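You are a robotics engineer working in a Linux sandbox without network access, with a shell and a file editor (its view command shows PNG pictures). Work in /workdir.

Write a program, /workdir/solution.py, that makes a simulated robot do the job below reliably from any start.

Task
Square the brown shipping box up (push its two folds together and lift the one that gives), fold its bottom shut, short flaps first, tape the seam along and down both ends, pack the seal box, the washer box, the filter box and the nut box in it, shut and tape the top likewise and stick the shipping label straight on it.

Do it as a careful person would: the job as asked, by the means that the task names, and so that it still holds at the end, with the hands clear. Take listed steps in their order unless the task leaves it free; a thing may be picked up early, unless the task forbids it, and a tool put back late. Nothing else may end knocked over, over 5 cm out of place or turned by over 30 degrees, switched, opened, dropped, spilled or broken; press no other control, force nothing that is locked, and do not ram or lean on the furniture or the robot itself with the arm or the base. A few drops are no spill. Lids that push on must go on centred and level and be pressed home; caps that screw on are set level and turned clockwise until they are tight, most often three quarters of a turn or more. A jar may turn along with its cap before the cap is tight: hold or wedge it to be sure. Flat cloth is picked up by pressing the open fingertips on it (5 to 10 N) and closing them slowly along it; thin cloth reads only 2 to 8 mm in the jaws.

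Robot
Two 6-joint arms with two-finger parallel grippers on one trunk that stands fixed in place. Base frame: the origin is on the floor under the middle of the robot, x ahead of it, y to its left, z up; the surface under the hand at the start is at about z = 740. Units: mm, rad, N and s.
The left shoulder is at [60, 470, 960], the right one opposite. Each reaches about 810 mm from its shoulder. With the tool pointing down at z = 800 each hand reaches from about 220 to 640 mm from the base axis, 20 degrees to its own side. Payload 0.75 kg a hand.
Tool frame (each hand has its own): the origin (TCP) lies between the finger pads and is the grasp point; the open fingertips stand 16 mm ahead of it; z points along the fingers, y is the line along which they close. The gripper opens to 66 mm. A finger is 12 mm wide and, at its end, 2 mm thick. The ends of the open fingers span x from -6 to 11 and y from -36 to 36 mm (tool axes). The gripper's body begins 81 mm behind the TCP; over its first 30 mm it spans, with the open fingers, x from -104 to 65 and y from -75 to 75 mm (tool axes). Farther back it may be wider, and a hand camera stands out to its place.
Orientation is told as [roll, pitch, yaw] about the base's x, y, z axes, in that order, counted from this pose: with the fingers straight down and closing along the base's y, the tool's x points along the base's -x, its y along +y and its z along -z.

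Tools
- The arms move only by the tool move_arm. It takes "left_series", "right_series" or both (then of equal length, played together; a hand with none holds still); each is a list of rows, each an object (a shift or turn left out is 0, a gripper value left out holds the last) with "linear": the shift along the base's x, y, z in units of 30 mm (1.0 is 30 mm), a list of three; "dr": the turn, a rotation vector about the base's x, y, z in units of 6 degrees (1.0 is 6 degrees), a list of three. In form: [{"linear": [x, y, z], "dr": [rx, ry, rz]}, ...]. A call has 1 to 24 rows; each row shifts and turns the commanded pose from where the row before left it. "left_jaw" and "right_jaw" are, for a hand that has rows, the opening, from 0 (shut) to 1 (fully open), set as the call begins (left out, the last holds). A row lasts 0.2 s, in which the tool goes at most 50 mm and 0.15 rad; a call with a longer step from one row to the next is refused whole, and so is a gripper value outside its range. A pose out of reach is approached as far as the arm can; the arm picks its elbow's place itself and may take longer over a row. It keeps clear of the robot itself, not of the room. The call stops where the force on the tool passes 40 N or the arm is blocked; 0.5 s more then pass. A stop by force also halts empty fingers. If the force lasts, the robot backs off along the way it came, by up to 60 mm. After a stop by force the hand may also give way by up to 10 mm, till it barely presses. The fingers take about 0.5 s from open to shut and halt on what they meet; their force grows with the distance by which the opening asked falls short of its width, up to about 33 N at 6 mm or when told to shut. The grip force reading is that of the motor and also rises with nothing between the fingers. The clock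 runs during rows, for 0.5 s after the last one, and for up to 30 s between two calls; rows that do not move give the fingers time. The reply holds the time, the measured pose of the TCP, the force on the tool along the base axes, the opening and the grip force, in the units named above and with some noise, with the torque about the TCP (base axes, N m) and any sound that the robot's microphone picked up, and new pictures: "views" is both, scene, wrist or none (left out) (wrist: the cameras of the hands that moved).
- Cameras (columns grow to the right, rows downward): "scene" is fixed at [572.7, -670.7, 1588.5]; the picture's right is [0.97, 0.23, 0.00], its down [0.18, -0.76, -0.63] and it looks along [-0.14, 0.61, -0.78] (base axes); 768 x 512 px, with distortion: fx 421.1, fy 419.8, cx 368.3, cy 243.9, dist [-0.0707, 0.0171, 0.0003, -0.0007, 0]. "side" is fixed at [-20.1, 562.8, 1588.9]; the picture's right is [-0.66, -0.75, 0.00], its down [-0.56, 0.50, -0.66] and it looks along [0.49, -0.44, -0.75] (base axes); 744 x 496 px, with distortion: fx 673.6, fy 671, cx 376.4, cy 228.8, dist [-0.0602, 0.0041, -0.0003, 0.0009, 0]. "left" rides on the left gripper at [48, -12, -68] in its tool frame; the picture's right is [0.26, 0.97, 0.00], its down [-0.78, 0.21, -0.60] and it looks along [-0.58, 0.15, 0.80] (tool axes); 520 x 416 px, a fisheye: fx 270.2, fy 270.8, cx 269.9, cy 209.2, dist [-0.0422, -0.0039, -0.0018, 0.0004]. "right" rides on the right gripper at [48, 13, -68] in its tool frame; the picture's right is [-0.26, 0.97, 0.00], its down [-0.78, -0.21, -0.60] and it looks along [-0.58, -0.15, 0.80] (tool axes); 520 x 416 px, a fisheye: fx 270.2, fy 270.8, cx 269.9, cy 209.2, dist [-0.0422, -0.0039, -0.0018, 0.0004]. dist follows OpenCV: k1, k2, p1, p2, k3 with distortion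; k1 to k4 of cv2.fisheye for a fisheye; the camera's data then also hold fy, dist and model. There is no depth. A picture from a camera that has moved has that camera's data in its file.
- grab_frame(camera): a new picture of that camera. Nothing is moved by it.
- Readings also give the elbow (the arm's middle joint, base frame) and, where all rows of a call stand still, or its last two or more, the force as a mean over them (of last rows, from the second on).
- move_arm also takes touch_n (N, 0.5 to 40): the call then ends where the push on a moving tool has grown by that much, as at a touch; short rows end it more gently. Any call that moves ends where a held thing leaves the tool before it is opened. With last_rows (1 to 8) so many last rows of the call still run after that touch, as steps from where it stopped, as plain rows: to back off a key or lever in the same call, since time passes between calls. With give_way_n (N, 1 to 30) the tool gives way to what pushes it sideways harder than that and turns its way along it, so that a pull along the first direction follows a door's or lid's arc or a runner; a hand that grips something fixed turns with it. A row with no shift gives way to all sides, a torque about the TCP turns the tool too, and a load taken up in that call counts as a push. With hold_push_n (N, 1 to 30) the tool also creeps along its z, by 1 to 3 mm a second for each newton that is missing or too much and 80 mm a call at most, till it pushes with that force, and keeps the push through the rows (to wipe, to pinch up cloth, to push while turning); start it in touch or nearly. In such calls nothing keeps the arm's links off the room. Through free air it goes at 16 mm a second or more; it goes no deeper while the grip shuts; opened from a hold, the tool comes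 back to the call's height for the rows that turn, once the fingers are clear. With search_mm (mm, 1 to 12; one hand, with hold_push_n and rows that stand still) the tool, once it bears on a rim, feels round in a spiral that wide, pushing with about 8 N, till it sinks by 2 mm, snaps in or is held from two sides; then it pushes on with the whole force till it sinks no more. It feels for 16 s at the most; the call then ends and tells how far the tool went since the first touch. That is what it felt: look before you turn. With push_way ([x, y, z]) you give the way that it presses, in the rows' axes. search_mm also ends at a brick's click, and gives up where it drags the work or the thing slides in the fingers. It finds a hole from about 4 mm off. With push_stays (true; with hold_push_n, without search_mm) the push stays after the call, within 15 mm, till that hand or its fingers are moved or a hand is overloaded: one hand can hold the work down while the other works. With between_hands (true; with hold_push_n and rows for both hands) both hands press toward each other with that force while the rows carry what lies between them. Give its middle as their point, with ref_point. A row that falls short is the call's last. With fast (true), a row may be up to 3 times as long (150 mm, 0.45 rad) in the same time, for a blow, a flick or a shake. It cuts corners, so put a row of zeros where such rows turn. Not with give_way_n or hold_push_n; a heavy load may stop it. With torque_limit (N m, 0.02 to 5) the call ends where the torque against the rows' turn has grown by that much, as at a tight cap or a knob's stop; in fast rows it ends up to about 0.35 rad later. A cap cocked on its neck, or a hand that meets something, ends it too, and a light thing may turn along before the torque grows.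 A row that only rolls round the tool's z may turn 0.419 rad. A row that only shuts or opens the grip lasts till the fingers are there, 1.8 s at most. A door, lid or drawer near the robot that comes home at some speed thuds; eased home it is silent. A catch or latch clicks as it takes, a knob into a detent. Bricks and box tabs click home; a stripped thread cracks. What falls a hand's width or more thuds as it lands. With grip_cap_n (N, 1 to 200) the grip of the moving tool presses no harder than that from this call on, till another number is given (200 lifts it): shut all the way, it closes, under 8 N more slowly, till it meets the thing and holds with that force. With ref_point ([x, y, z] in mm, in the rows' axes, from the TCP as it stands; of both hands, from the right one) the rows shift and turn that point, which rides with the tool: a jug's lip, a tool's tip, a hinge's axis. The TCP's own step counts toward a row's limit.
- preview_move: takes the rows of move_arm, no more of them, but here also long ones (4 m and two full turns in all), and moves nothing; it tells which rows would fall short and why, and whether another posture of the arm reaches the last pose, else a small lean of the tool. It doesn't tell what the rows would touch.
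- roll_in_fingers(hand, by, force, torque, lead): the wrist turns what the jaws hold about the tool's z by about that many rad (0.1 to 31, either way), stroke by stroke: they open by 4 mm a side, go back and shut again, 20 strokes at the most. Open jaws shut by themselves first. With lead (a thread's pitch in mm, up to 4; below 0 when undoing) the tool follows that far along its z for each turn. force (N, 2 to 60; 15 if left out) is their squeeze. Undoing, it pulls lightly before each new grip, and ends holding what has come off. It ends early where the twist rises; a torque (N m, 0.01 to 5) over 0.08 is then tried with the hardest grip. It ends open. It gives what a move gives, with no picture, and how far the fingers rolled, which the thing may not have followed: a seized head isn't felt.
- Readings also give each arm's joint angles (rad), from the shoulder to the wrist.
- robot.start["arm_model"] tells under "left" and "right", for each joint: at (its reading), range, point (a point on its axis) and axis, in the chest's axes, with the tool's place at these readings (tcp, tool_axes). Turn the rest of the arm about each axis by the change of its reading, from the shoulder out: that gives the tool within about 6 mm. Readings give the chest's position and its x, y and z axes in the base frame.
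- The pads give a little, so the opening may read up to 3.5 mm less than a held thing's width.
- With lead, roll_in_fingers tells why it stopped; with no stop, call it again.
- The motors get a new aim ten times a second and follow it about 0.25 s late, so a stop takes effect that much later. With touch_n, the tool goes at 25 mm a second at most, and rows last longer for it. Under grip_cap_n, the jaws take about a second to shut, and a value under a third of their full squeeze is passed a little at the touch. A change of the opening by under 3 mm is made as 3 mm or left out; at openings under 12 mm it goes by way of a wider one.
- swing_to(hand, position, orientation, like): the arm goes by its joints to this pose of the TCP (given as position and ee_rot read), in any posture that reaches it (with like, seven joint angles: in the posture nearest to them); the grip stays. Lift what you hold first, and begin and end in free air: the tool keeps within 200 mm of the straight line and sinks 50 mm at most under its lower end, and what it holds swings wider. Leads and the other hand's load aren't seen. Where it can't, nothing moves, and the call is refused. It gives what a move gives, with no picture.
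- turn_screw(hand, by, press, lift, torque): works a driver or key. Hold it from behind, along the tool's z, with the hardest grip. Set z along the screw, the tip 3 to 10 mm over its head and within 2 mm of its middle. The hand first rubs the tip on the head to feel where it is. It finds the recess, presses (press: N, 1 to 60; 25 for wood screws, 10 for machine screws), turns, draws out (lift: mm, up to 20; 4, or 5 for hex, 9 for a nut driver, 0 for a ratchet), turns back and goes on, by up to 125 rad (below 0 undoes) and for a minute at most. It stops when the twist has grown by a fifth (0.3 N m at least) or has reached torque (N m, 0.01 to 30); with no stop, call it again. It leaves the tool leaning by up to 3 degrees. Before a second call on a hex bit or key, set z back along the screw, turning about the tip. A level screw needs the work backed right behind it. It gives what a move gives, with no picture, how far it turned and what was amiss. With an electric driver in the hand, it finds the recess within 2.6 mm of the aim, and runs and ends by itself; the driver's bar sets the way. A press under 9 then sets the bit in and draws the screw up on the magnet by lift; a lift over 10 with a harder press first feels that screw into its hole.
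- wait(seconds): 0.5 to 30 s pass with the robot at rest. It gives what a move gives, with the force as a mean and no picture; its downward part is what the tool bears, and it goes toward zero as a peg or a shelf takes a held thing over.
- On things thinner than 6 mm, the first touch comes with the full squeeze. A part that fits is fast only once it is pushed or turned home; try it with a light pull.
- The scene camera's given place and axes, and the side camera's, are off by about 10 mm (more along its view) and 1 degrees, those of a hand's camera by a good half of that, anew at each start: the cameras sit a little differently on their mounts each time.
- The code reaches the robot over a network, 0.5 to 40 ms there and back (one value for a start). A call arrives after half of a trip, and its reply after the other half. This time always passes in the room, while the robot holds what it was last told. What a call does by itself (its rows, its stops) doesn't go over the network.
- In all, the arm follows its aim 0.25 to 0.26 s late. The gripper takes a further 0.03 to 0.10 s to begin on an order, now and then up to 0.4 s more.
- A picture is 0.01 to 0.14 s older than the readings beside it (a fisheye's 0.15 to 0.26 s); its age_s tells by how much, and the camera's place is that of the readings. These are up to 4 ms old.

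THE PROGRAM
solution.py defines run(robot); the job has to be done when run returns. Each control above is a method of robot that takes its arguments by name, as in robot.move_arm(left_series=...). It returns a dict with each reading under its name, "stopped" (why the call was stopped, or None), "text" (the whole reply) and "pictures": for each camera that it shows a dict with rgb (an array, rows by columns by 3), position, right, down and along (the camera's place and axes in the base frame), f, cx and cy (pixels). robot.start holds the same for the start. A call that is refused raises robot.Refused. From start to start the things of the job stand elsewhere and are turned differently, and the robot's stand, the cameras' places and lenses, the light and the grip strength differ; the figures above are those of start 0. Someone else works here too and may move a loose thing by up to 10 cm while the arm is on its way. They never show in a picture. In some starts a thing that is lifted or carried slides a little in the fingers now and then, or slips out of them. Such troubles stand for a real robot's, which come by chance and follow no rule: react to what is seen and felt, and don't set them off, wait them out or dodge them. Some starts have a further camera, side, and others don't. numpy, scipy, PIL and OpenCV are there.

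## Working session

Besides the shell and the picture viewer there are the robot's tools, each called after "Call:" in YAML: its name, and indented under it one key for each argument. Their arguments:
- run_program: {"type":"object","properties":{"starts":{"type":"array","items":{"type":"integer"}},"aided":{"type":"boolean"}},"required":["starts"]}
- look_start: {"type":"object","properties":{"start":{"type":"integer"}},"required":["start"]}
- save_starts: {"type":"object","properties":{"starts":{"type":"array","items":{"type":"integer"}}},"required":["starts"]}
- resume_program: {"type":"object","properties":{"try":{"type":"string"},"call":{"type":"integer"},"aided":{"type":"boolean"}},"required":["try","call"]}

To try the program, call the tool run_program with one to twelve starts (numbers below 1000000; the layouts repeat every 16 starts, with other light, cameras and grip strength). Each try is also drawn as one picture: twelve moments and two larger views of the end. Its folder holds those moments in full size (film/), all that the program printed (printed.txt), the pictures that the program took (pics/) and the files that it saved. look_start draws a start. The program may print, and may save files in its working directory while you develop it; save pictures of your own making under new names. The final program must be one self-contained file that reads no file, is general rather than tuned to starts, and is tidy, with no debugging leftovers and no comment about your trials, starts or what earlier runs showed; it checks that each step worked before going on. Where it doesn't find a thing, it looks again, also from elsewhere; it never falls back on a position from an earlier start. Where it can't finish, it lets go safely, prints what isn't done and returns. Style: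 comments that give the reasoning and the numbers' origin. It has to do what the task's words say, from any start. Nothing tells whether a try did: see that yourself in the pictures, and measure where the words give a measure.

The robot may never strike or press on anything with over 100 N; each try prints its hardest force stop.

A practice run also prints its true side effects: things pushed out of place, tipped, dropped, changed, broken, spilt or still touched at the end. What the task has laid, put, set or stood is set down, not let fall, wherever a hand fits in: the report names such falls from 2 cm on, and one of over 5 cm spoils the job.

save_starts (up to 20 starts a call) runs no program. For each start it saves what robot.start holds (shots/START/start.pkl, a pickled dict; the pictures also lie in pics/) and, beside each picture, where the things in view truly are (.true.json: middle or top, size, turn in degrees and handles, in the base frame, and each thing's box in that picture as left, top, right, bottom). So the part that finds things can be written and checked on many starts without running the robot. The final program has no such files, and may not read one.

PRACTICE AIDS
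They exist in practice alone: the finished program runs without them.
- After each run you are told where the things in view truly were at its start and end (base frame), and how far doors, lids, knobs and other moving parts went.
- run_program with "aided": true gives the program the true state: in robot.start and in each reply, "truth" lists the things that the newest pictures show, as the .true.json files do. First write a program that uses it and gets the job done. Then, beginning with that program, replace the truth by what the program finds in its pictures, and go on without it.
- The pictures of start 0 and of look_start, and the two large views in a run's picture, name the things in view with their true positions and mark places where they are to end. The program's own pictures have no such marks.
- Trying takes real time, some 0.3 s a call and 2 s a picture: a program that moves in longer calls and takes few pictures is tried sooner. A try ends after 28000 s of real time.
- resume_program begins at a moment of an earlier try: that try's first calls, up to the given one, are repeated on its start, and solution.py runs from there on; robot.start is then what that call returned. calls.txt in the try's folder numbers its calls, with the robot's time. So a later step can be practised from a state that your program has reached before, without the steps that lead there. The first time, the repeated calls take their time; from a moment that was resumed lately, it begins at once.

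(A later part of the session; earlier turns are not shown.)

View /workdir/tmp/v.png

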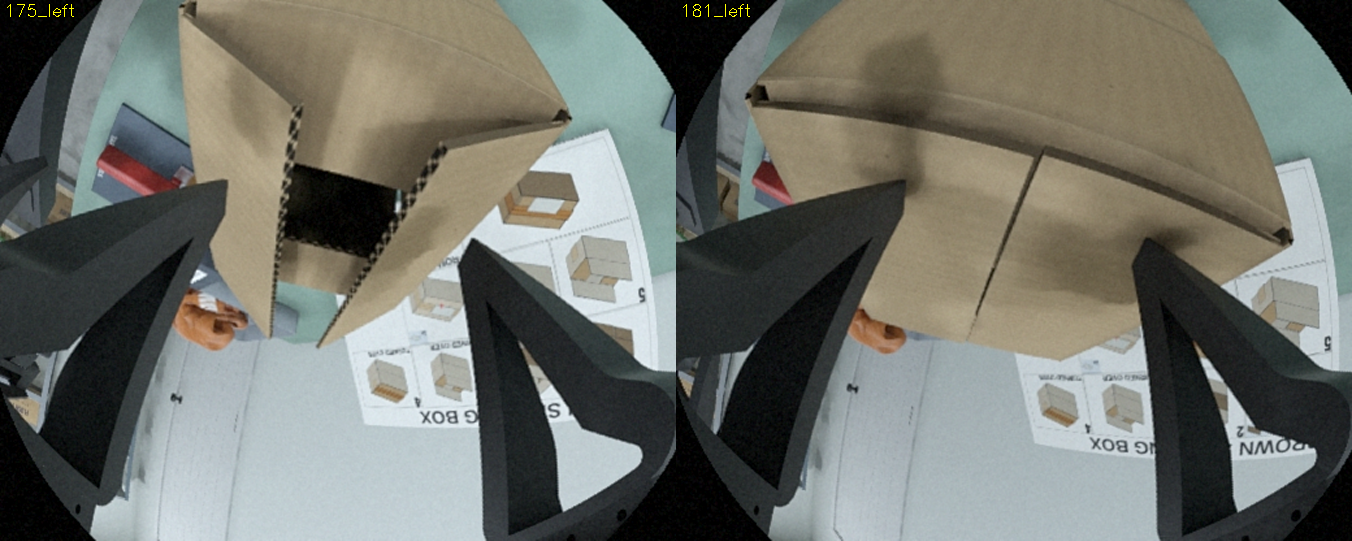

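```bash
cd /workdir; ls; cat solution.py; echo ------; cat exp3.py; echo ------; cat dev.py
```

```text
__pycache__
dev.py
exp1.py
exp2.py
exp3.py
last
pics
py
runs
shots
show.py
solution.py
src
start0
tmp
tools.py
import sys
sys.path.insert(0,'/workdir')
from exp3 import *
def run(robot):
    rig=DRig(robot); load_state(rig,'033_start4','held')
    B=true_box(rig); T=true_top(B); K=true_gun(rig); G=grip_local(97,1,200,-9)
    rig.move(right=rig.aim['right'].shifted(vec(0,-60,40)),jaws={'right':50})
    rig.travel(right=(K@G).shifted(130*Z)); robot.grab_frame(camera='right')
    rig.reach(right=(K@G).shifted(50*Z)); robot.grab_frame(camera='right')
    rig.reach(right=K@G,step=10); st(rig,'down',['right']); robot.grab_frame(camera='right')
    rig.move(jaws={'right':0},rest=4); st(rig,'grip',['right']); robot.grab_frame(camera='scene'); rig.reply=robot.wait(seconds=0.5); P(gun_err(rig,G))
    rig.move(right=rig.aim['right'].shifted(25*Z),step=8); st(rig,'lift',['right']); P(gun_err(rig,G))
    rig.move(right=rig.aim['right'].shifted(vec(0,0,230)),step=20); st(rig,'high',['right']); P(gun_err(rig,G))
    robot.grab_frame(camera='scene')
    save_state(rig,'high')
    p=gun_at(T,200,20,0)@G; P(feas('right',p,-1))
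    P(rig.swing('right',p,-1)); st(rig,'swung',['right']); P(rig.reply['right_joint angles']); P(gun_err(rig,G))
    for c in ('scene','side','left'): robot.grab_frame(camera=c)
    rig.anchor('right'); rig.reach(right=gun_at(T,150,30,0)@G); st(rig,'near',['right']); P(gun_err(rig,G))
    for c in ('scene','side','left'): robot.grab_frame(camera=c)
    save_state(rig,'ready',T=(T.p,T.R),K=(K.p,K.R))
------
from exp2 import *
# gun frame: origin at the roller's centre, x=u (away from the handle), y=v, z=w
def grip_local(delta=90,flip=1,back=197,deep=-10):
    d=np.radians(delta); z=vec(np.cos(d),0,-np.sin(d))
    return Pose([-back,33,deep],tool_axes(z,-flip*Y))
def gun_at(T,x,z,tau,y=0):
    t=np.radians(tau); u=vec(np.sin(t),0,-np.cos(t)); w=-Y
    return T@Pose([x,y,z],np.column_stack([u,np.cross(w,u),w]))
def stroke(T,tend=55):
    return [gun_at(T,*p) for p in [(150,-55,0),(125,-55,0),(125,0,0),(113,12,0),(50,12,0),(0,12,0),(-50,12,10),(-113,12,tend-10),(-125,0,tend),(-125,-40,tend),(-125,-75,tend),(-125,-75,30)]]
if __name__=='__main__':
  for flip in (1,-1):
    for delta in (80,90,100,110):
      G=grip_local(delta,flip); print('flip',flip,'delta',delta,f1(G.R[:,0]))
      print('  pick',check('right',[Pose([x+141,y-50,775],turn(Z,a))@G for x in (399,503) for y in (-233,-425) for a in (-5,5)]))
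      for bent in (-1,1):
        print('  ',bent,check('right',[g@G for z in (919.75,845.5) for g in stroke(Pose([*SPOT,z],turn(Z,SPOT_YAW)))],bent))
def true_gun(rig):
    g=things(rig.reply)['red tape gun']; return Pose(g['centre'],turn(Z,g['yaw']))@Pose([141.5,-50.5,0])
def gun_err(rig,G):
    g=things(rig.reply).get('red tape gun')
    if not g: return 'gun unseen'
    I=(rig.pose('right')@G.inv()).inv()
    return 'gun ctr off %s handle off %s tilt %s'%(f1(I@g['centre']-vec(-141.5,50.5,0)),f1(I@g['handles'][0]-vec(-234.5,33.5,0)),g['tilt'])
------
import sys, pickle, os, builtins
sys.path.insert(0,'/workdir/src')
from motion import *
np.set_printoptions(precision=1,suppress=True,linewidth=200)
_log=open('log.txt','a') if os.path.exists('.link') else sys.stdout
def P(*a): builtins.print(*a,file=_log,flush=True)
def f1(v): return '['+' '.join('%.1f'%x for x in v)+']'
def f0(v): return '['+' '.join('%.0f'%x for x in v)+']'
def st(rig,tag='',hands=HANDS):
    for h in hands:
        m=rig.pose(h);c=rig.aim[h]
        P(tag,h[0],'t%.0f'%rig.reply['t'],f0(m.p),'e',f1(m.p-c.p),'%.1f'%np.degrees(np.linalg.norm(rotvec(m.R@c.R.T))),'F',f0(rig.force(h)),'w%.1f'%rig.width(h),'q5 %.2f'%rig.joints(h)[4])
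    extra(rig)
def extra(rig):
    skip=('t:','left_','right_','chest','right joints','left joints')
    for l in rig.reply['text'].split('\n'):
        if not l.startswith(skip): P('   >>',l[:200])
def things(r): return {t['name'].replace('brown shipping box ',''):t for t in r.get('truth',[])}
def boxst(r,tag=''):
    T=things(r)
    nm=lambda k:(k[0]+'W' if k.endswith('wall') else k[0]+k.split()[1][0])
    s=' '.join('%s=%.0f'%(nm(k),T[k]['now']) for k in sorted(T,key=lambda k:nm(k)[1] if 'now' in T[k] else '') if 'now' in T[k])
    b=T.get('brown shipping box',{})
    P('   BOX',tag,b.get('centre'),b.get('yaw'),b.get('tilt'),s)
def save_state(rig,name='end',**more):
    pickle.dump(dict(aim={h:(rig.aim[h].p,rig.aim[h].R) for h in HANDS},lead=rig.lead,t=rig.reply['t'],more=more),open(name+'.pkl','wb'))
def load_state(rig,run,name='end'):
    s=pickle.load(open(f'/workdir/runs/{run}/{name}.pkl','rb'))
    rig.aim={h:Pose(*s['aim'][h]) for h in HANDS}; rig.lead=s['lead']
    return s['more']
def spat(az,dip,sgn,w=66):
    z=heading(az,dip); up=heading(az,dip-90)
    return tool_axes(z,sgn*up), vec(2,-sgn*(w/2+1),16)
def boxpts(x0,x1,y0,y1,z0,z1): return [(x,y,z) for x in (x0,(x0+x1)/2,x1) for y in (y0,(y0+y1)/2,y1) for z in (z0,z1)]
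BODY=np.array(boxpts(-20,20,-75,75,-107,-81)+boxpts(-32,22,-28,28,-140,-107)+boxpts(-30,30,-30,30,-230,-140)+boxpts(-30,30,-30,30,-200,-170)+boxpts(-110,-55,-25,25,-145,-98)+boxpts(42,66,-25,25,-92,-66),float)
def feas(hand,pose,bent=1):
    q,sp=joints_for(hand,pose,bent)
    W=pose@BODY
    plat=np.min(np.maximum(W[:,0]-170,W[:,2]-833))
    return 'q '+' '.join('%.2f'%v for v in q)+' lim %.2f spare %.0f plat %.0f low %.0f'%(min((q-JOINT_LOW).min(),(JOINT_HIGH-q).min()),sp,plat,W[:,2].min()-740)
def rep(rig,tag,loc={}):
    P(tag,' '.join('%s %s F%s'%(h[0].upper(),f1(rig.pose(h)@loc[h]),f0(rig.force(h))) for h in loc)); extra(rig); bx(rig)
def bx(rig):
    T=things(rig.reply); b=T.get('brown shipping box',{})
    P('     ',b.get('centre'),b.get('yaw'),b.get('tilt'),' '.join('%s=%.0f'%(k[0]+k.split()[1][0],T[k]['now']) for k in sorted(T,key=lambda k:(k.split()+[''])[1]+k) if 'now' in T[k] and (abs(T[k]['now'])>.5)))
CAM={h:Pose([48,-12.5*SIDE[h],-68],Rotation.from_matrix(np.column_stack([[0.26*SIDE[h],0.966,0],[-0.776,0.207*SIDE[h],-0.596],[-0.576,0.154*SIDE[h],0.803]])).as_matrix()) for h in HANDS}
def view_pose(hand,eye,target,R):
    """tool of orientation R placed so that its camera is at eye"""
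    return Pose(np.asarray(eye,float)-R@CAM[hand].p,R)
from boxwork import *
def true_box(rig,look=True):
    if look:
        rig.robot.grab_frame(camera='side'); rig.robot.grab_frame(camera='scene'); rig.reply=rig.robot.wait(seconds=0.5)
    T=things(rig.reply); T['front wall']=T.get('brown shipping box')
    m={'front wall':(0,-76.75,0),'back wall':(0,76.75,0),'left wall':(111.75,0,0),'right wall':(-111.75,0,0)}
    for w,(x,y,h) in {'front':(0,-76.75,51),'back':(0,76.75,51),'left':(111.75,0,47),'right':(-111.75,0,47)}.items():
        for e,s in (('top',1),('bottom',-1)):
            t=T.get(f'{w} {e} flap')
            if t:
                a=np.radians(t['now']); o=unit([x,y,0]); m[f'{w} {e} flap']=vec(x,y,s*h)+38*(np.cos(a)*s*Z-np.sin(a)*o)
    ks=[k for k in m if T.get(k)]
    A=np.array([m[k] for k in ks],float); Bp=np.array([T[k]['centre'] for k in ks],float)
    R=Rotation.align_vectors(Bp-Bp.mean(0),A-A.mean(0))[0].as_matrix()
    B=Pose(Bp.mean(0)-R@A.mean(0),R)
    P('   truebox',f1(B.p),'L',np.round(R[:,0],2).tolist(),'H',np.round(R[:,2],2).tolist(),'n',len(ks),'res %.1f'%np.abs(B@A-Bp).max())
    return B
def true_top(B):
    d=B.R[:,0]*np.sign(-B.R[1,0]); return Pose(B.p+HALF_H*Z,turn(Z,np.degrees(np.arctan2(d[1],d[0]))))
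def check(hand,path,bent=1):
    Q=[joints_for(hand,p,bent) for p in path]; q=np.array([a for a,b in Q]); W=np.vstack([p@BODY for p in path])
    return '%s spare %.0f q3 %.2f..%.2f q4 %.2f..%.2f q5 %.2f..%.2f plat %.0f low %.0f'%(hand,min(b for a,b in Q),q[:,3].min(),q[:,3].max(),q[:,4].min(),q[:,4].max(),q[:,5].min(),q[:,5].max(),np.maximum(W[:,0]-170,W[:,2]-833).min(),W[:,2].min())
def true_box(rig,look=True):
    """box pose from the truth, shear taken out"""
    if look:
        rig.robot.grab_frame(camera='side'); rig.robot.grab_frame(camera='scene'); rig.reply=rig.robot.wait(seconds=0.5)
    T=things(rig.reply); T['front wall']=T.get('brown shipping box')
    th=np.radians(T['left wall']['now'] if T.get('left wall') else 180-T['back wall']['now'] if T.get('back wall') else 90)
    w=vec(-np.cos(th),np.sin(th),0); nl=vec(np.sin(th),np.cos(th),0)
    ctr={'front':-76.75*w,'back':76.75*w,'left':111.75*X,'right':-111.75*X}; out={'front':-Y,'back':Y,'left':nl,'right':-nl}
    m={k+' wall':c for k,c in ctr.items()}
    for k,h in {'front':51,'back':51,'left':47,'right':47}.items():
        for e,s in (('top',1),('bottom',-1)):
            t=T.get(f'{k} {e} flap')
            if t:
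                a=np.radians(t['now']); m[f'{k} {e} flap']=ctr[k]+s*h*Z+38*(np.cos(a)*s*Z-np.sin(a)*out[k])
    ks=[k for k in m if T.get(k)]
    A=np.array([m[k] for k in ks],float); Bp=np.array([T[k]['centre'] for k in ks],float)
    R=Rotation.align_vectors(Bp-Bp.mean(0),A-A.mean(0))[0].as_matrix()
    B=Pose(Bp.mean(0)-R@A.mean(0),R); B.shear=np.degrees(th)
    P('   truebox',f1(B.p),'L',np.round(R[:,0],2).tolist(),'az %.1f'%np.degrees(np.arctan2(R[1,0],R[0,0])),'H',np.round(R[:,2],2).tolist(),'n',len(ks),'res %.1f'%np.abs(B@A-Bp).max(),'sh %.0f'%B.shear,' '.join('%s=%.0f'%(k[0]+k.split()[1][0],T[k]['now']) for k in sorted(T,key=lambda k:(k.split()+[''])[1]+k) if k.endswith('flap') and abs(T[k]['now'])>.5))
    return B
def _surf(x0,x1,y0,y1,z0,z1,d=8):
    g=np.stack(np.meshgrid(*[np.linspace(a,b,int((b-a)/d)+2) for a,b in ((x0,x1),(y0,y1),(z0,z1))],indexing='ij'),-1).reshape(-1,3)
    return g[(g[:,0]==x0)|(g[:,0]==x1)|(g[:,1]==y0)|(g[:,1]==y1)|(g[:,2]==z0)|(g[:,2]==z1)]
HULL=np.vstack([_surf(-20,20,-75,75,-107,-81),_surf(-32,22,-28,28,-140,-107),_surf(-30,30,-30,30,-230,-140),_surf(-110,-55,-25,25,-145,-98),_surf(42,66,-25,25,-92,-66)])
def fingers(w):
    return np.array([(2+sx*(6+0.17*(16-z)),sy*(w/2+k*(2+0.27*(16-z))),z) for z in np.arange(16,-82,-8) for sx in (-1,0,1) for sy in (-1,1) for k in (0,1)])
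def hull(pose,w=66): return pose@np.vstack([HULL,fingers(w)])
def gap(A,B):
    from scipy.spatial import cKDTree
    return cKDTree(A).query(B)[0].min()
class DRig(Rig):
    """logs command and readings for a stiffness fit"""
    def play(self,paths,jaws=None,**o):
        r=Rig.play(self,paths,jaws,**o)
        if r: P('   STOP',r)
        with open('moves.pkl','ab') as f:
            for h in paths: pickle.dump((h,self.aim[h].p,self.aim[h].R,self.lead[h],self.pose(h).p,self.pose(h).R,self.joints(h),self.force(h),self.reply[h+'_moment'],r),f)
        return r
def lagger(rig,T):
    def lag(tag): P(tag,' '.join('%s @%s e%s F%s'%(h[0],f0(T.inv()@(rig.pose(h)@vec(2,0,16))),f0(T.R.T@(rig.pose(h).p-rig.aim[h].p)),f0(T.R.T@rig.force(h))) for h in HANDS)); extra(rig); true_box(rig,False)
    return lag
def look_pose(hand,target,dist,az,dip,roll=0):
    """tool pose whose camera looks at target from that direction, picture upright-ish (tool closing axis level)"""
    R=hand_axes(az,dip,roll); c=R@CAM[hand].R[:,2]
    return view_pose(hand,np.asarray(target,float)-dist*c,target,R)
```

```bash
cd /workdir; cat src/geo.py; echo ------; cat src/motion.py; echo ------; cat src/boxwork.py; echo -----; cat exp2.py
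```

```text
import numpy as np
import cv2
from scipy.spatial.transform import Rotation

X, Y, Z = np.eye(3)
TOOL_DOWN = np.diag([-1.0, 1.0, -1.0])


def vec(*values):
    return np.array(values, float)


def unit(v):
    v = np.asarray(v, float)
    return v / np.linalg.norm(v)


def turn(axis, degrees):
    return Rotation.from_rotvec(unit(axis) * np.radians(degrees)).as_matrix()


def rotvec(R):
    return Rotation.from_matrix(R).as_rotvec()


def from_rotvec(v):
    return Rotation.from_rotvec(v).as_matrix()


def tool_axes(z, y):
    """Tool orientation whose fingers point along z and close as nearly along y as they can."""
    z = unit(z)
    y = unit(np.asarray(y, float) - z * (np.asarray(y, float) @ z))
    return np.column_stack([np.cross(y, z), y, z])


def heading(azimuth, dip=0.0):
    """Unit vector at an azimuth from x and a dip below the horizontal, in degrees."""
    a, d = np.radians(azimuth), np.radians(dip)
    return vec(np.cos(a) * np.cos(d), np.sin(a) * np.cos(d), -np.sin(d))


class Pose:
    def __init__(self, p=(0, 0, 0), R=None):
        self.p = np.array(p, float)
        self.R = np.eye(3) if R is None else np.array(R, float)

    def __matmul__(self, other):
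        if isinstance(other, Pose):
            return Pose(self.R @ other.p + self.p, self.R @ other.R)
        return np.asarray(other, float) @ self.R.T + self.p

    def inv(self):
        return Pose(-self.R.T @ self.p, self.R.T)

    def shifted(self, d):
        return Pose(self.p + d, self.R)

    def turned(self, R, about):
        return Pose(about + R @ (self.p - about), R @ self.R)

    def towards(self, other, s):
        return Pose(self.p + s * (other.p - self.p), from_rotvec(s * rotvec(other.R @ self.R.T)) @ self.R)


class Camera:
    def __init__(self, pic):
        self.rgb = pic.get('rgb')
        R = np.column_stack([pic['right'], pic['down'], pic['along']]).astype(float)
        self.pose = Pose(pic['position'], Rotation.from_matrix(R).as_matrix())
        self.f = vec(pic['f'], pic.get('fy', pic['f']))
        self.c = vec(pic['cx'], pic['cy'])
        self.k = np.array(pic.get('dist', [0] * 5), float)
        self.fisheye = pic.get('model') == 'fisheye'

    def project(self, points, pose=None):
        pose = pose or self.pose
        q = (np.asarray(points, float) - pose.p) @ pose.R
        k = self.k
        if self.fisheye:
            r = np.hypot(q[..., 0], q[..., 1]) + 1e-9
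            t = np.minimum(np.arctan2(r, q[..., 2]), 1.6)
            t2 = t * t
            d = q[..., :2] * (t * (1 + t2 * (k[0] + t2 * (k[1] + t2 * (k[2] + t2 * k[3])))) / r)[..., None]
        else:
            n = np.clip(q[..., :2] / np.maximum(q[..., 2:], 1e-3), -1.6, 1.6)
            x, y = n[..., 0], n[..., 1]
            r2 = x * x + y * y
            g = 1 + r2 * (k[0] + r2 * (k[1] + r2 * k[4]))
            d = np.stack([x * g + 2 * k[2] * x * y + k[3] * (r2 + 2 * x * x),
                          y * g + k[2] * (r2 + 2 * y * y) + 2 * k[3] * x * y], -1)
        return d * self.f + self.c

    def rays(self, pixels, pose=None):
        px = np.asarray(pixels, float).reshape(-1, 1, 2)
        K = np.array([[self.f[0], 0, self.c[0]], [0, self.f[1], self.c[1]], [0, 0, 1]])
        n = (cv2.fisheye.undistortPoints(px, K, self.k[:4]) if self.fisheye
             else cv2.undistortPoints(px, K, self.k)).reshape(-1, 2)
        d = np.column_stack([n, np.ones(len(n))]) @ (pose or self.pose).R.T
        return d / np.linalg.norm(d, axis=1, keepdims=True)

    def on_level(self, pixels, z):
        d = self.rays(pixels)
        return self.pose.p + d * ((z - self.pose.p[2]) / d[:, 2])[:, None]

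    def resample(self, points):
        uv = self.project(points).astype(np.float32)
        return cv2.remap(self.rgb, uv[..., 0], uv[..., 1], cv2.INTER_LINEAR)


UPPER_ARM, ELBOW_KINK, FOREARM, HAND = 305.94, np.arctan2(60, 300), 300.0, 199.7
SHOULDER = {'left': vec(60, 470, 960), 'right': vec(60, -470, 960)}
SIDE = {'left': 1.0, 'right': -1.0}


def joints_for(hand, pose, bent=1):
    """The six joint angles of a pose (elbow up, wrist bent down for 1, up for -1), and the reach to spare."""
    w = pose.p - HAND * pose.R[:, 2] - SHOULDER[hand]
    az = np.arctan2(w[1], w[0])
    r, d = np.hypot(w[0], w[1]), np.linalg.norm(w)
    bend = np.arccos(np.clip((d * d - UPPER_ARM ** 2 - FOREARM ** 2) / (2 * UPPER_ARM * FOREARM), -1, 1))
    upper = np.arctan2(r, w[2]) - np.arctan2(FOREARM * np.sin(bend), UPPER_ARM + FOREARM * np.cos(bend))
    M = (from_rotvec(Z * az) @ from_rotvec(Y * (upper + bend))).T @ pose.R
    s = -SIDE[hand]
    q = vec(s * az, upper - ELBOW_KINK, bend + ELBOW_KINK, s * np.arctan2(bent * M[1, 2], bent * M[0, 2]),
            bent * np.arccos(np.clip(M[2, 2], -1, 1)), s * np.arctan2(bent * M[2, 1], -bent * M[2, 0]))
    return q, UPPER_ARM + FOREARM - d


def wrap(a):
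    return (a + np.pi) % (2 * np.pi) - np.pi


def forward(hand, q):
    """Tool pose of six joint angles, with the joints' axes and a point on each."""
    s = -SIDE[hand]
    R1 = from_rotvec(Z * s * q[0])
    elbow = SHOULDER[hand] + R1 @ from_rotvec(Y * (q[1] + ELBOW_KINK)) @ (Z * UPPER_ARM)
    R3 = R1 @ from_rotvec(Y * (q[1] + q[2]))
    wrist = elbow + R3[:, 2] * FOREARM
    R4 = R3 @ from_rotvec(Z * s * q[3])
    R = R4 @ from_rotvec(Y * q[4]) @ from_rotvec(Z * s * q[5])
    axes = np.array([Z * s, R1[:, 1], R1[:, 1], R3[:, 2] * s, R4[:, 1], R[:, 2] * s])
    points = np.array([SHOULDER[hand], SHOULDER[hand], elbow, wrist, wrist, wrist])
    return Pose(wrist + HAND * R[:, 2], R), axes, points


def jacobian(hand, q):
    """Columns: the TCP's shift (m) and turn (rad) for each joint."""
    pose, axes, points = forward(hand, q)
    return np.vstack([np.cross(axes, pose.p - points).T / 1000, axes.T])


JOINT_LOW, JOINT_HIGH = vec(-3.05, -1.815, 0.035, -3.05, -1.83, -3.05), vec(3.05, 1.222, 3.107, 3.05, 2.2, 3.05)
------
from geo import *

HANDS = ('left', 'right')
# How far each joint trails its command through friction (rad).
PLAY = vec(0.004, 0.010, 0.010, 0.003, 0.004, 0.003)


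def tip_pose(point, R, local=(3, 0, 16)):
    return Pose(np.asarray(point, float) - R @ vec(*local), R)


class Rig:
    def __init__(self, robot):
        self.robot = robot
        self.reply = robot.start
        self.aim = {h: self.pose(h) for h in HANDS}
        self.lead = {h: np.zeros(6) for h in HANDS}

    def pose(self, hand):
        R = Rotation.from_euler('xyz', self.reply[hand + '_ee_rot']).as_matrix() @ TOOL_DOWN
        return Pose(self.reply[hand + '_position'], R)

    def force(self, hand):
        return vec(*self.reply[hand + '_force'])

    def width(self, hand):
        return self.reply[hand + '_gripper_width']

    def joints(self, hand):
        return np.delete(self.reply[hand + '_joint angles'], 2)

    def solve(self, hand, pose):
        return joints_for(hand, pose, np.sign(self.joints(hand)[4]))[0]

    def anchor(self, *hands):
        for hand in hands:
            self.aim[hand] = self.pose(hand)

    def _rows(self, hand, path):
        def command(pose, q, lead):
            shift = jacobian(hand, q) @ (PLAY * lead)
            return Pose(pose.p + 1000 * shift[:3], from_rotvec(shift[3:]) @ pose.R)

        q, lead = self.solve(hand, self.aim[hand]), self.lead[hand]
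        at, rows = command(self.aim[hand], q, lead), []
        for pose in path:
            q_next = self.solve(hand, pose)
            lead, q = np.clip(lead + wrap(q_next - q) / 0.003, -1, 1), q_next
            to = command(pose, q, lead)
            step, spin = to.p - at.p, rotvec(to.R @ at.R.T)
            step *= min(1, 49.5 / (np.linalg.norm(step) + 1e-9))
            spin *= min(1, 0.149 / (np.linalg.norm(spin) + 1e-9))
            rows.append({'linear': (step / 30).tolist(), 'dr': (np.degrees(spin) / 6).tolist()})
            at = Pose(at.p + step, from_rotvec(spin) @ at.R)
        self.aim[hand], self.lead[hand] = path[-1], lead
        return rows

    def play(self, paths, jaws=None, **options):
        """Runs lists of poses, one a row; returns why the robot stopped early, or None."""
        count = max(len(p) for p in paths.values())
        paths = {h: list(p) + [p[-1]] * (count - len(p)) for h, p in paths.items()}
        for first in range(0, count, 24):
            args = dict(options)
            for hand, path in paths.items():
                args[hand + '_series'] = self._rows(hand, path[first:first + 24])
                if jaws and hand in jaws:
                    args[hand + '_jaw'] = float(np.clip(jaws[hand] / 66, 0, 1))
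            self.reply = self.robot.move_arm(**args)
            short = [key + ': ' + str(self.reply[key]) for key in self.reply if ' hand ' in key and 'reach' in key]
            if self.reply['stopped'] or short:
                for hand in paths:
                    if self.reply['stopped']:
                        self.lead[hand] = np.zeros(6)
                    if self.reply['stopped'] or any(text.startswith(hand) for text in short):
                        self.anchor(hand)
                return self.reply['stopped'] or short[0]
        return None

    def move(self, left=None, right=None, step=30.0, jaws=None, rest=0, **options):
        """Straight moves through the given poses (one or a list a hand), both hands in step."""
        ways = {h: ([w] if isinstance(w, Pose) else list(w)) for h, w in zip(HANDS, (left, right)) if w is not None}
        for h in (jaws or {}):
            ways.setdefault(h, [self.aim[h]])
        paths = {h: [] for h in ways}
        at = {h: self.aim[h] for h in ways}
        for k in range(max(len(w) for w in ways.values())):
            to = {h: w[min(k, len(w) - 1)] for h, w in ways.items()}
            n = max(max(np.linalg.norm(to[h].p - at[h].p) / step,
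                        np.linalg.norm(rotvec(to[h].R @ at[h].R.T)) / min(0.12, step / 150)) for h in ways)
            n = max(1, int(np.ceil(n - 1e-6)))
            for h in ways:
                paths[h] += [at[h].towards(to[h], (i + 1) / n) for i in range(n)]
            at = to
        for h in ways:
            paths[h] += [at[h]] * rest
        return self.play(paths, jaws, **options)

    def travel(self, left=None, right=None, jaws=None, **options):
        """A move through free air with the joints turning evenly, which keeps the wrists from stretching straight."""
        ways = {h: ([w] if isinstance(w, Pose) else list(w)) for h, w in zip(HANDS, (left, right)) if w is not None}
        paths = {}
        for hand, way in ways.items():
            q = [self.solve(hand, pose) for pose in [self.aim[hand]] + way]
            path = []
            for a, b in zip(q, q[1:]):
                fine = [forward(hand, a + (b - a) * s)[0] for s in np.linspace(0, 1, 9)]
                need = max(max(np.linalg.norm(v.p - u.p) / 42, np.linalg.norm(rotvec(v.R @ u.R.T)) / 0.13)
                           for u, v in zip(fine, fine[1:]))
                n = max(1, int(np.ceil(max(8 * need, np.abs(b - a).max() / 0.2))))
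                path += [forward(hand, a + (b - a) * (i + 1) / n)[0] for i in range(n)]
            paths[hand] = path
        return self.play(paths, jaws, **options)

    def swing(self, hand, pose, bent):
        """Goes by the joints into the posture with the wrist bent the given way, which rows cannot change."""
        like = np.insert(joints_for(hand, pose, bent)[0], 2, 0.0)
        angles = Rotation.from_matrix(pose.R @ TOOL_DOWN).as_euler('xyz')
        self.reply = self.robot.swing_to(hand=hand, position=pose.p.tolist(), orientation=angles.tolist(),
                                         like=like.tolist())
        self.aim[hand], self.lead[hand] = pose, np.zeros(6)
        return self.reply['stopped']

    def reach(self, left=None, right=None, within=2.5, **options):
        """A move through free air, made good from the readings until the hands stand where they should."""
        goals = {h: (w if isinstance(w, Pose) else w[-1]) for h, w in zip(HANDS, (left, right)) if w is not None}
        stop = self.move(left, right, **options)
        for _ in range(3):
            self.anchor(*goals)
            off = {h: g for h, g in goals.items() if np.linalg.norm(self.pose(h).p - g.p) > within
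                   or np.linalg.norm(rotvec(self.pose(h).R @ g.R.T)) > within / 100}
            if stop or not off:
                break
            stop = self.move(**off, step=10)
        self.anchor(*goals)
        return stop

    def look(self, name):
        return Camera(self.robot.grab_frame(camera=name)['pictures'][name])

    def follow(self, hand, path, limit=40.0, step=10.0, gain=0.8):
        """Pushes along a path: the soft arm's lag at each pose is added to the command for the next."""
        offset = np.zeros(3)
        for pose in path:
            stop = self.move(**{hand: pose.shifted(offset)}, step=step)
            if stop:
                return stop
            offset = offset + gain * (pose.p - self.pose(hand).p)
            offset *= min(1, limit / (np.linalg.norm(offset) + 1e-9))
        return None
------
from motion import *

# The box: half sizes over the walls, flap length, and the hinges' places from its middle (mm).
HALF_L, HALF_W, HALF_H, FLAP, BOARD = 113.5, 78.5, 52.75, 76.0, 3.5
TABLE = 740.0
SPOT, SPOT_YAW = vec(420, -20), -56.0


def hand_axes(azimuth, dip, roll=0.0):
    return tool_axes(heading(azimuth, dip), heading(azimuth + 90)) @ turn(Z, roll)


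def touching(point, normal, R, width=0.0):
    """Tool pose whose fingertips, `width` apart, just touch the plane through `point` with this outward normal."""
    reach = 6 * abs(R[:, 0] @ normal) + (2 + width / 2) * abs(R[:, 1] @ normal)
    return tip_pose(point + normal * reach, R, (2, 0, 16))


def clamp_pose(box, side, spot, across, prefer, squeeze, flip=1):
    """Open fingertips on an end wall: at `spot` and lined up along `across` (box axes), leaning towards `prefer`."""
    out, y = box.R[:, 0] * side, box.R @ across
    lean = np.cross(y, out)
    angle = np.clip(np.arctan2(prefer @ lean, -prefer @ out), -0.8, 0.8)
    R = tool_axes(-out * np.cos(angle) + lean * np.sin(angle), y * flip)
    return touching(box @ vec(side * (HALF_L - squeeze), *spot), out, R)


def flap_pose(top, out, hinge, along, angle, radius, R, sink=0.0):
    """Fingertips on the outer face of a flap folded inward by `angle`; `out` and `hinge` are in the top's axes."""
    a = np.radians(angle)
    normal = np.cos(a) * out + np.sin(a) * Z
    point = hinge + along + radius * (np.cos(a) * Z - np.sin(a) * out) + (BOARD / 2 - sink) * normal
    return touching(top @ point, top.R @ normal, R)
-----
from exp1 import *
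def pinch_local(lean=35,along=20,depth=35,flip=1):
    a=np.radians(lean)
    return Pose([along,76.75,-127+depth],tool_axes(vec(-np.sin(a),0,np.cos(a)),-flip*Y))
def standup_boxes(B,clear=12,n=10):
    yaw0=np.degrees(np.arctan2(B.R[1,0],B.R[0,0]))
    boxes=[B]
    for s in np.linspace(0,1,n):
        R=turn(Z,s*(SPOT_YAW+180-yaw0))@B.R@turn(X,90*s)
        z=TABLE+clear+127*abs(R[2,2])+78.5*abs(R[2,1])
        p=B.p[:2]+(SPOT-B.p[:2])*min(1,1.5*s); boxes.append(Pose([p[0],p[1],z],R))
    boxes.append(boxes[-1].shifted(-clear*Z))
    return boxes
if __name__=='__main__':
  for y in (-20,50,130):
    B=Pose([470,y,818.5],np.column_stack([Y,Z,X]))
    for lean in (25,35,45):
      for flip in (1,-1):
        G=pinch_local(lean,flip=flip)
        print(y,lean,flip,check('left',[B@G@Pose([0,0,-70])]+[b@G for b in standup_boxes(B)]))
def pad_short(T,h,a,r,w=44):
    al=np.degrees(np.arctan2(T.R[1,0],T.R[0,0])); o=-SIDE[h]*X
    dip=np.interp(a,[0,45,90,134,150],[68,62,62,70,76])
    R=hand_axes(al if h=='left' else al+180,dip,-90*SIDE[h])
    if h=='right': R=turn(T.R[:,0],15)@R
    s=np.sign(R[:,1]@(T.R@o)); b=np.radians(a); n=np.cos(b)*o+np.sin(b)*Z
    return tip_pose(T@(111.75*o-5.75*Z+r*(np.cos(b)*Z-np.sin(b)*o)+2.5*n),R,(2,s*(w/2+0.5),16))
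if __name__=='__main__':
  for z in (919.75,845.5):
    T=Pose([*SPOT,z],turn(Z,SPOT_YAW))
    for h in HANDS: print(check(h,[pad_short(T,h,a,np.interp(a,[60,100,134],[58,42,34])) for a in range(-15,135,10)]), f1(pad_short(T,h,0,58).R[:,2]*100))
def long_pose(T,h,a,x=0,r=None):
    al=np.degrees(np.arctan2(T.R[1,0],T.R[0,0])); o=SIDE[h]*Y
    R=hand_axes(al+10,60) if h=="left" else hand_axes(al+112,54)
    return flap_pose(T,o,76.75*o-1.75*Z,x*X,a,r or np.interp(a,[30,90],[54,44]),R)
def straddle(T,a,x=-82,dip=63,sink=0):
    al=np.degrees(np.arctan2(T.R[1,0],T.R[0,0])); b=np.radians(a); R=hand_axes(al,dip)
    return tip_pose(T@(vec(x,76.75-43*np.sin(b),-1.75+43*np.cos(b))+(3.5-sink)*vec(0,np.cos(b),np.sin(b))),R,(2,33.75,16))
if __name__=='__main__':
  for z in (919.75,845.5):
    T=Pose([*SPOT,z],turn(Z,SPOT_YAW))
    for x in (0,20):
      for h in HANDS: print(check(h,[long_pose(T,h,a,x) for a in range(-15,95,15)]))
      print('gap',[round(gap(hull(long_pose(T,'left',a,x),0),hull(long_pose(T,'right',a,x),0))) for a in (45,70,90)],[round(gap(hull(straddle(T,a)),hull(long_pose(T,'right',90,x),0))) for a in (30,60,90)])
    print(check('left',[straddle(T,a) for a in (20,60,90)]))
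def az_of(T): return np.degrees(np.arctan2(T.R[1,0],T.R[0,0]))
def far_pose(T,a,x=-40,sink=0): return flap_pose(T,Y,76.75*Y-1.75*Z,x*X,a,np.interp(a,[30,90],[60,42]),hand_axes(az_of(T)+5,63),sink)
def near_pose(T,a,sink=0): return flap_pose(T,-Y,-76.75*Y-1.75*Z,np.interp(a,[35,85],[-35,30])*X,a,np.interp(a,[30,90],[62,44]),hand_axes(az_of(T)+np.interp(a,[35,85],[100,112]),56),sink)
def back_stop(T,d=0,x=-40):
    R=hand_axes(az_of(T)+90,60); return touching(T@vec(x,-78.5+d,-16),-T.R[:,1],R,0)
def far_pose(T,a,x=-10,sink=0): return flap_pose(T,Y,76.75*Y-1.75*Z,x*X,a,np.interp(a,[30,90],[60,46]),hand_axes(az_of(T)+5,61),sink)
def near_pose(T,a,sink=0): return flap_pose(T,-Y,-76.75*Y-1.75*Z,15*X,a,np.interp(a,[30,90],[60,46]),hand_axes(az_of(T)+103,56),sink)
def back_stop(T,d=0,x=-10):
    R=hand_axes(az_of(T)+90,57); return touching(T@vec(x,-78.5+d,-16),-T.R[:,1],R,0)
def far_stop(T,d=0): return touching(T@vec(15,78.5+4-d,-15),T.R[:,1],hand_axes(az_of(T),58),0)
XF=-20
def far_pose(T,a,sink=0): return flap_pose(T,Y,76.75*Y-1.75*Z,XF*X,a,np.interp(a,[30,90],[62,48]),hand_axes(az_of(T)+5,61),sink)
def near_pose(T,a,sink=0): return flap_pose(T,-Y,-76.75*Y-1.75*Z,XF*X,a,np.interp(a,[30,90],[62,48]),hand_axes(az_of(T)+95,56),sink)
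def back_stop(T,d=0): return touching(T@vec(XF,-78.5+d,-16),-T.R[:,1],hand_axes(az_of(T)+90,57),0)
def far_pinch(T): return Pose(T@vec(XF-3,76.75,50),hand_axes(az_of(T),68))
def both_down(T,z,x=-82): return tip_pose(T@vec(x,0,z+2.7),hand_axes(az_of(T),63),(2,0,16))
```

```bash
cd /workdir; sed -i 's/K=true_gun(rig); G=/K=Pose([551.5,-365.5,775]); G=/' solution.py; cat last; cat py; cat show.py; cat runs/033_start4/solution.py; cat exp1.py | head -60
```

```text
#!/bin/bash
# newest run dir(s)
cd /workdir/runs; n=$(ls | tail -1 | cut -d_ -f1); for d in ${n}_*; do echo "== $d  ($(wc -l < $d/calls.txt) calls)"; cat $d/log.txt 2>/dev/null | sed 's/ L \[[^]]*\]//; s/ n [0-9]* res [0-9.]*//; s/-0.0,/0,/g; s/0.0,/0,/g' | cut -c1-${W:-200} | tail -${1:-200}; done
#!/bin/bash
cd /workdir; PYTHONPATH=/workdir:/workdir/src:$PYTHONPATH exec python3 "$@"
import sys,glob,json
from tools import *
# usage: show.py run cam idxs(comma, negative ok) [crop x0,y0,x1,y1] [scale] [cols]
run=glob.glob('/workdir/runs/'+sys.argv[1]+'*')[0] if '_' not in sys.argv[1] else '/workdir/runs/'+sys.argv[1]
fs=sorted(glob.glob(run+'/pics/*_%s.png'%sys.argv[2]),key=lambda f:int(f.split('/')[-1].split('_')[0]))
idx=range(len(fs)) if sys.argv[3]=='all' else [int(i) for i in sys.argv[3].split(',')]
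ims=[]
for i in idx:
    im=rd(fs[i])
    if len(sys.argv)>4 and sys.argv[4]!='-':
        x0,y0,x1,y1=map(int,sys.argv[4].split(',')); im=im[y0:y1,x0:x1]
    s=float(sys.argv[5]) if len(sys.argv)>5 else 1
    if s!=1: im=cv2.resize(im,None,fx=s,fy=s,interpolation=cv2.INTER_CUBIC if s>1 else cv2.INTER_AREA)
    ims.append(label(gamma(im,0.8),fs[i].split('/')[-1][:-4]))
cols=int(sys.argv[6]) if len(sys.argv)>6 else max(1,min(len(ims),1400//ims[0].shape[1]))
save('/workdir/tmp/v.png',montage(ims,cols))
import sys
sys.path.insert(0,'/workdir')
from exp2 import *
def run(robot):
    rig=DRig(robot); load_state(rig,'029_start4','short')
    B=true_box(rig); T=true_top(B); lag=lagger(rig,T); W=T.R[:,1]
    rig.move(**{h:rig.aim[h].shifted(25*Z) for h in HANDS},jaws={'left':40,'right':0})
    rig.travel(left=far_pinch(T).shifted(70*Z),right=near_pose(T,-18).shifted(60*Z))
    rig.reach(left=far_pinch(T),right=near_pose(T,-15))
    rig.move(jaws={'left':0},rest=3); lag('pinched')
    hold=rig.pose('left'); a=-8; shift=0
    for k in range(16):
        to=min(90,a+14); ff=28*min(1,max(0,to)/15)*np.cos(np.radians(to))
        rig.move(right=near_pose(T,to,sink=np.interp(to,[0,20,90],[0,5,12])).shifted(shift*W),left=hold.shifted(-ff*W),step=8)
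        shift=(rig.pose('left').p-hold.p)@W
        tip=T.inv()@(rig.pose('right')@vec(2,0,16)); a=np.degrees(np.arctan2(tip[1]-shift+76.75,tip[2]+1.75)+np.arcsin(6/np.hypot(tip[1]-shift+76.75,tip[2]+1.75)))
        lag('to %.0f a %.0f shift %.0f'%(to,a,shift))
        if to==90: break
    rig.reply=robot.wait(seconds=3); lag('held')
    rig.move(right=[near_pose(T,a).shifted(shift*W) for a in (70,45,20)],step=15)
    rig.move(jaws={'left':30},rest=2); rig.anchor(*HANDS)
    rig.move(left=rig.aim['left'].shifted(60*Z),right=back_stop(T,-25).shifted(40*Z),jaws={'right':60})
    B=true_box(rig,False); T=true_top(B); lag=lagger(rig,T)
    rig.move(left=far_pose(T,-20).shifted(45*Z),jaws={'left':0})
    rig.reach(left=far_pose(T,-18),right=back_stop(T,-15)); lag('start')
    rig.move(right=back_stop(T,3),step=6); lag('backed')
    rig.follow('left',[far_pose(T,a) for a in (0,8,16,24,34)]); lag('far')
    rig.follow('left',[far_pose(T,a) for a in (46,58,70,82,90,90)]); lag('far')
    rig.reply=robot.wait(seconds=3)
    rig.move(left=[far_pose(T,a) for a in (75,55,35,15)],step=15); lag('back')
    rig.move(left=both_down(T,90),right=back_stop(T,-50).shifted(60*Z),jaws={'left':66})
    B=true_box(rig); T=true_top(B); lag=lagger(rig,T)
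    save_state(rig,'broken')
    rig.reach(left=both_down(T,58)); lag('over'); robot.grab_frame(camera='left')
    for z in (25,0,-12,-24):
        rig.move(left=both_down(T,z),step=6); lag(z)
    robot.grab_frame(camera='side');robot.grab_frame(camera='left')
    rig.reply=robot.wait(seconds=20); lag('later')
    save_state(rig,'held')
from dev import *
PREF={'left':heading(-88,22),'right':heading(92,22)}
def standup_paths(B):
    end=Pose([*SPOT,TABLE+127],turn(Z,SPOT_YAW+90)@np.column_stack([Y,X,-Z]))
    yaw0=np.degrees(np.arctan2(B.R[1,0],B.R[0,0]))
    boxes=[B,B.shifted(15*Z)]
    for s in np.linspace(0,1,10)[1:]:
        R=turn(Z,s*(SPOT_YAW+180-yaw0))@B.R@turn(X,90*s)
        z=TABLE+15+127*abs(R[2,2])+78.5*abs(R[2,1])
        p=B.p+(end.p-B.p)*min(1,1.5*s); boxes.append(Pose([p[0],p[1],z],R))
    boxes.append(boxes[-1].shifted(-17*Z))
    pose=lambda h,b,sq:clamp_pose(b,SIDE[h],(25,-12),Z,PREF[h],sq,SIDE[h])
    return boxes,pose
def short_paths(T):
    ways={}
    al=np.degrees(np.arctan2(T.R[1,0],T.R[0,0]))
    for h in HANDS:
        o=-SIDE[h]*X; way=[]
        for a in (-25,0,15,30,45,60,75,90,105,120,134):
            R=hand_axes(al,np.interp(a,[0,90],[58,66])) if h=='left' else hand_axes(al+np.interp(a,[30,100],[160,178]),np.interp(a,[0,100],[50,62]))
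            way.append(flap_pose(T,o,111.75*o-5.75*Z,0,a,np.interp(a,[45,134],[52,30]),R))
        ways[h]=way
    return ways
def long_paths(T):
    ways={}
    al=np.degrees(np.arctan2(T.R[1,0],T.R[0,0]))
    for h in HANDS:
        o=SIDE[h]*Y; R=hand_axes(al-20,56) if h=='left' else hand_axes(al+98,58)
        ways[h]=[flap_pose(T,o,76.75*o-1.75*Z,0,a,np.interp(a,[30,90],[52,42]),R) for a in (-25,0,15,30,45,60,75,90)]
    return ways
if __name__=='__main__':
    B=Pose([465,45,818.5],np.column_stack([Y,Z,X]))
    boxes,pose=standup_paths(B)
    for h in HANDS: print(check(h,[pose(h,b,10) for b in boxes]), f1(pose(h,B,0).R[:,0]))
    print(boxes[-1].R)
    for z in (919.75,845.5):
        T=Pose([*SPOT,z],turn(Z,SPOT_YAW))
        for f in (short_paths,long_paths):
            for h,w in f(T).items(): print(z,f.__name__,check(h,w))
```

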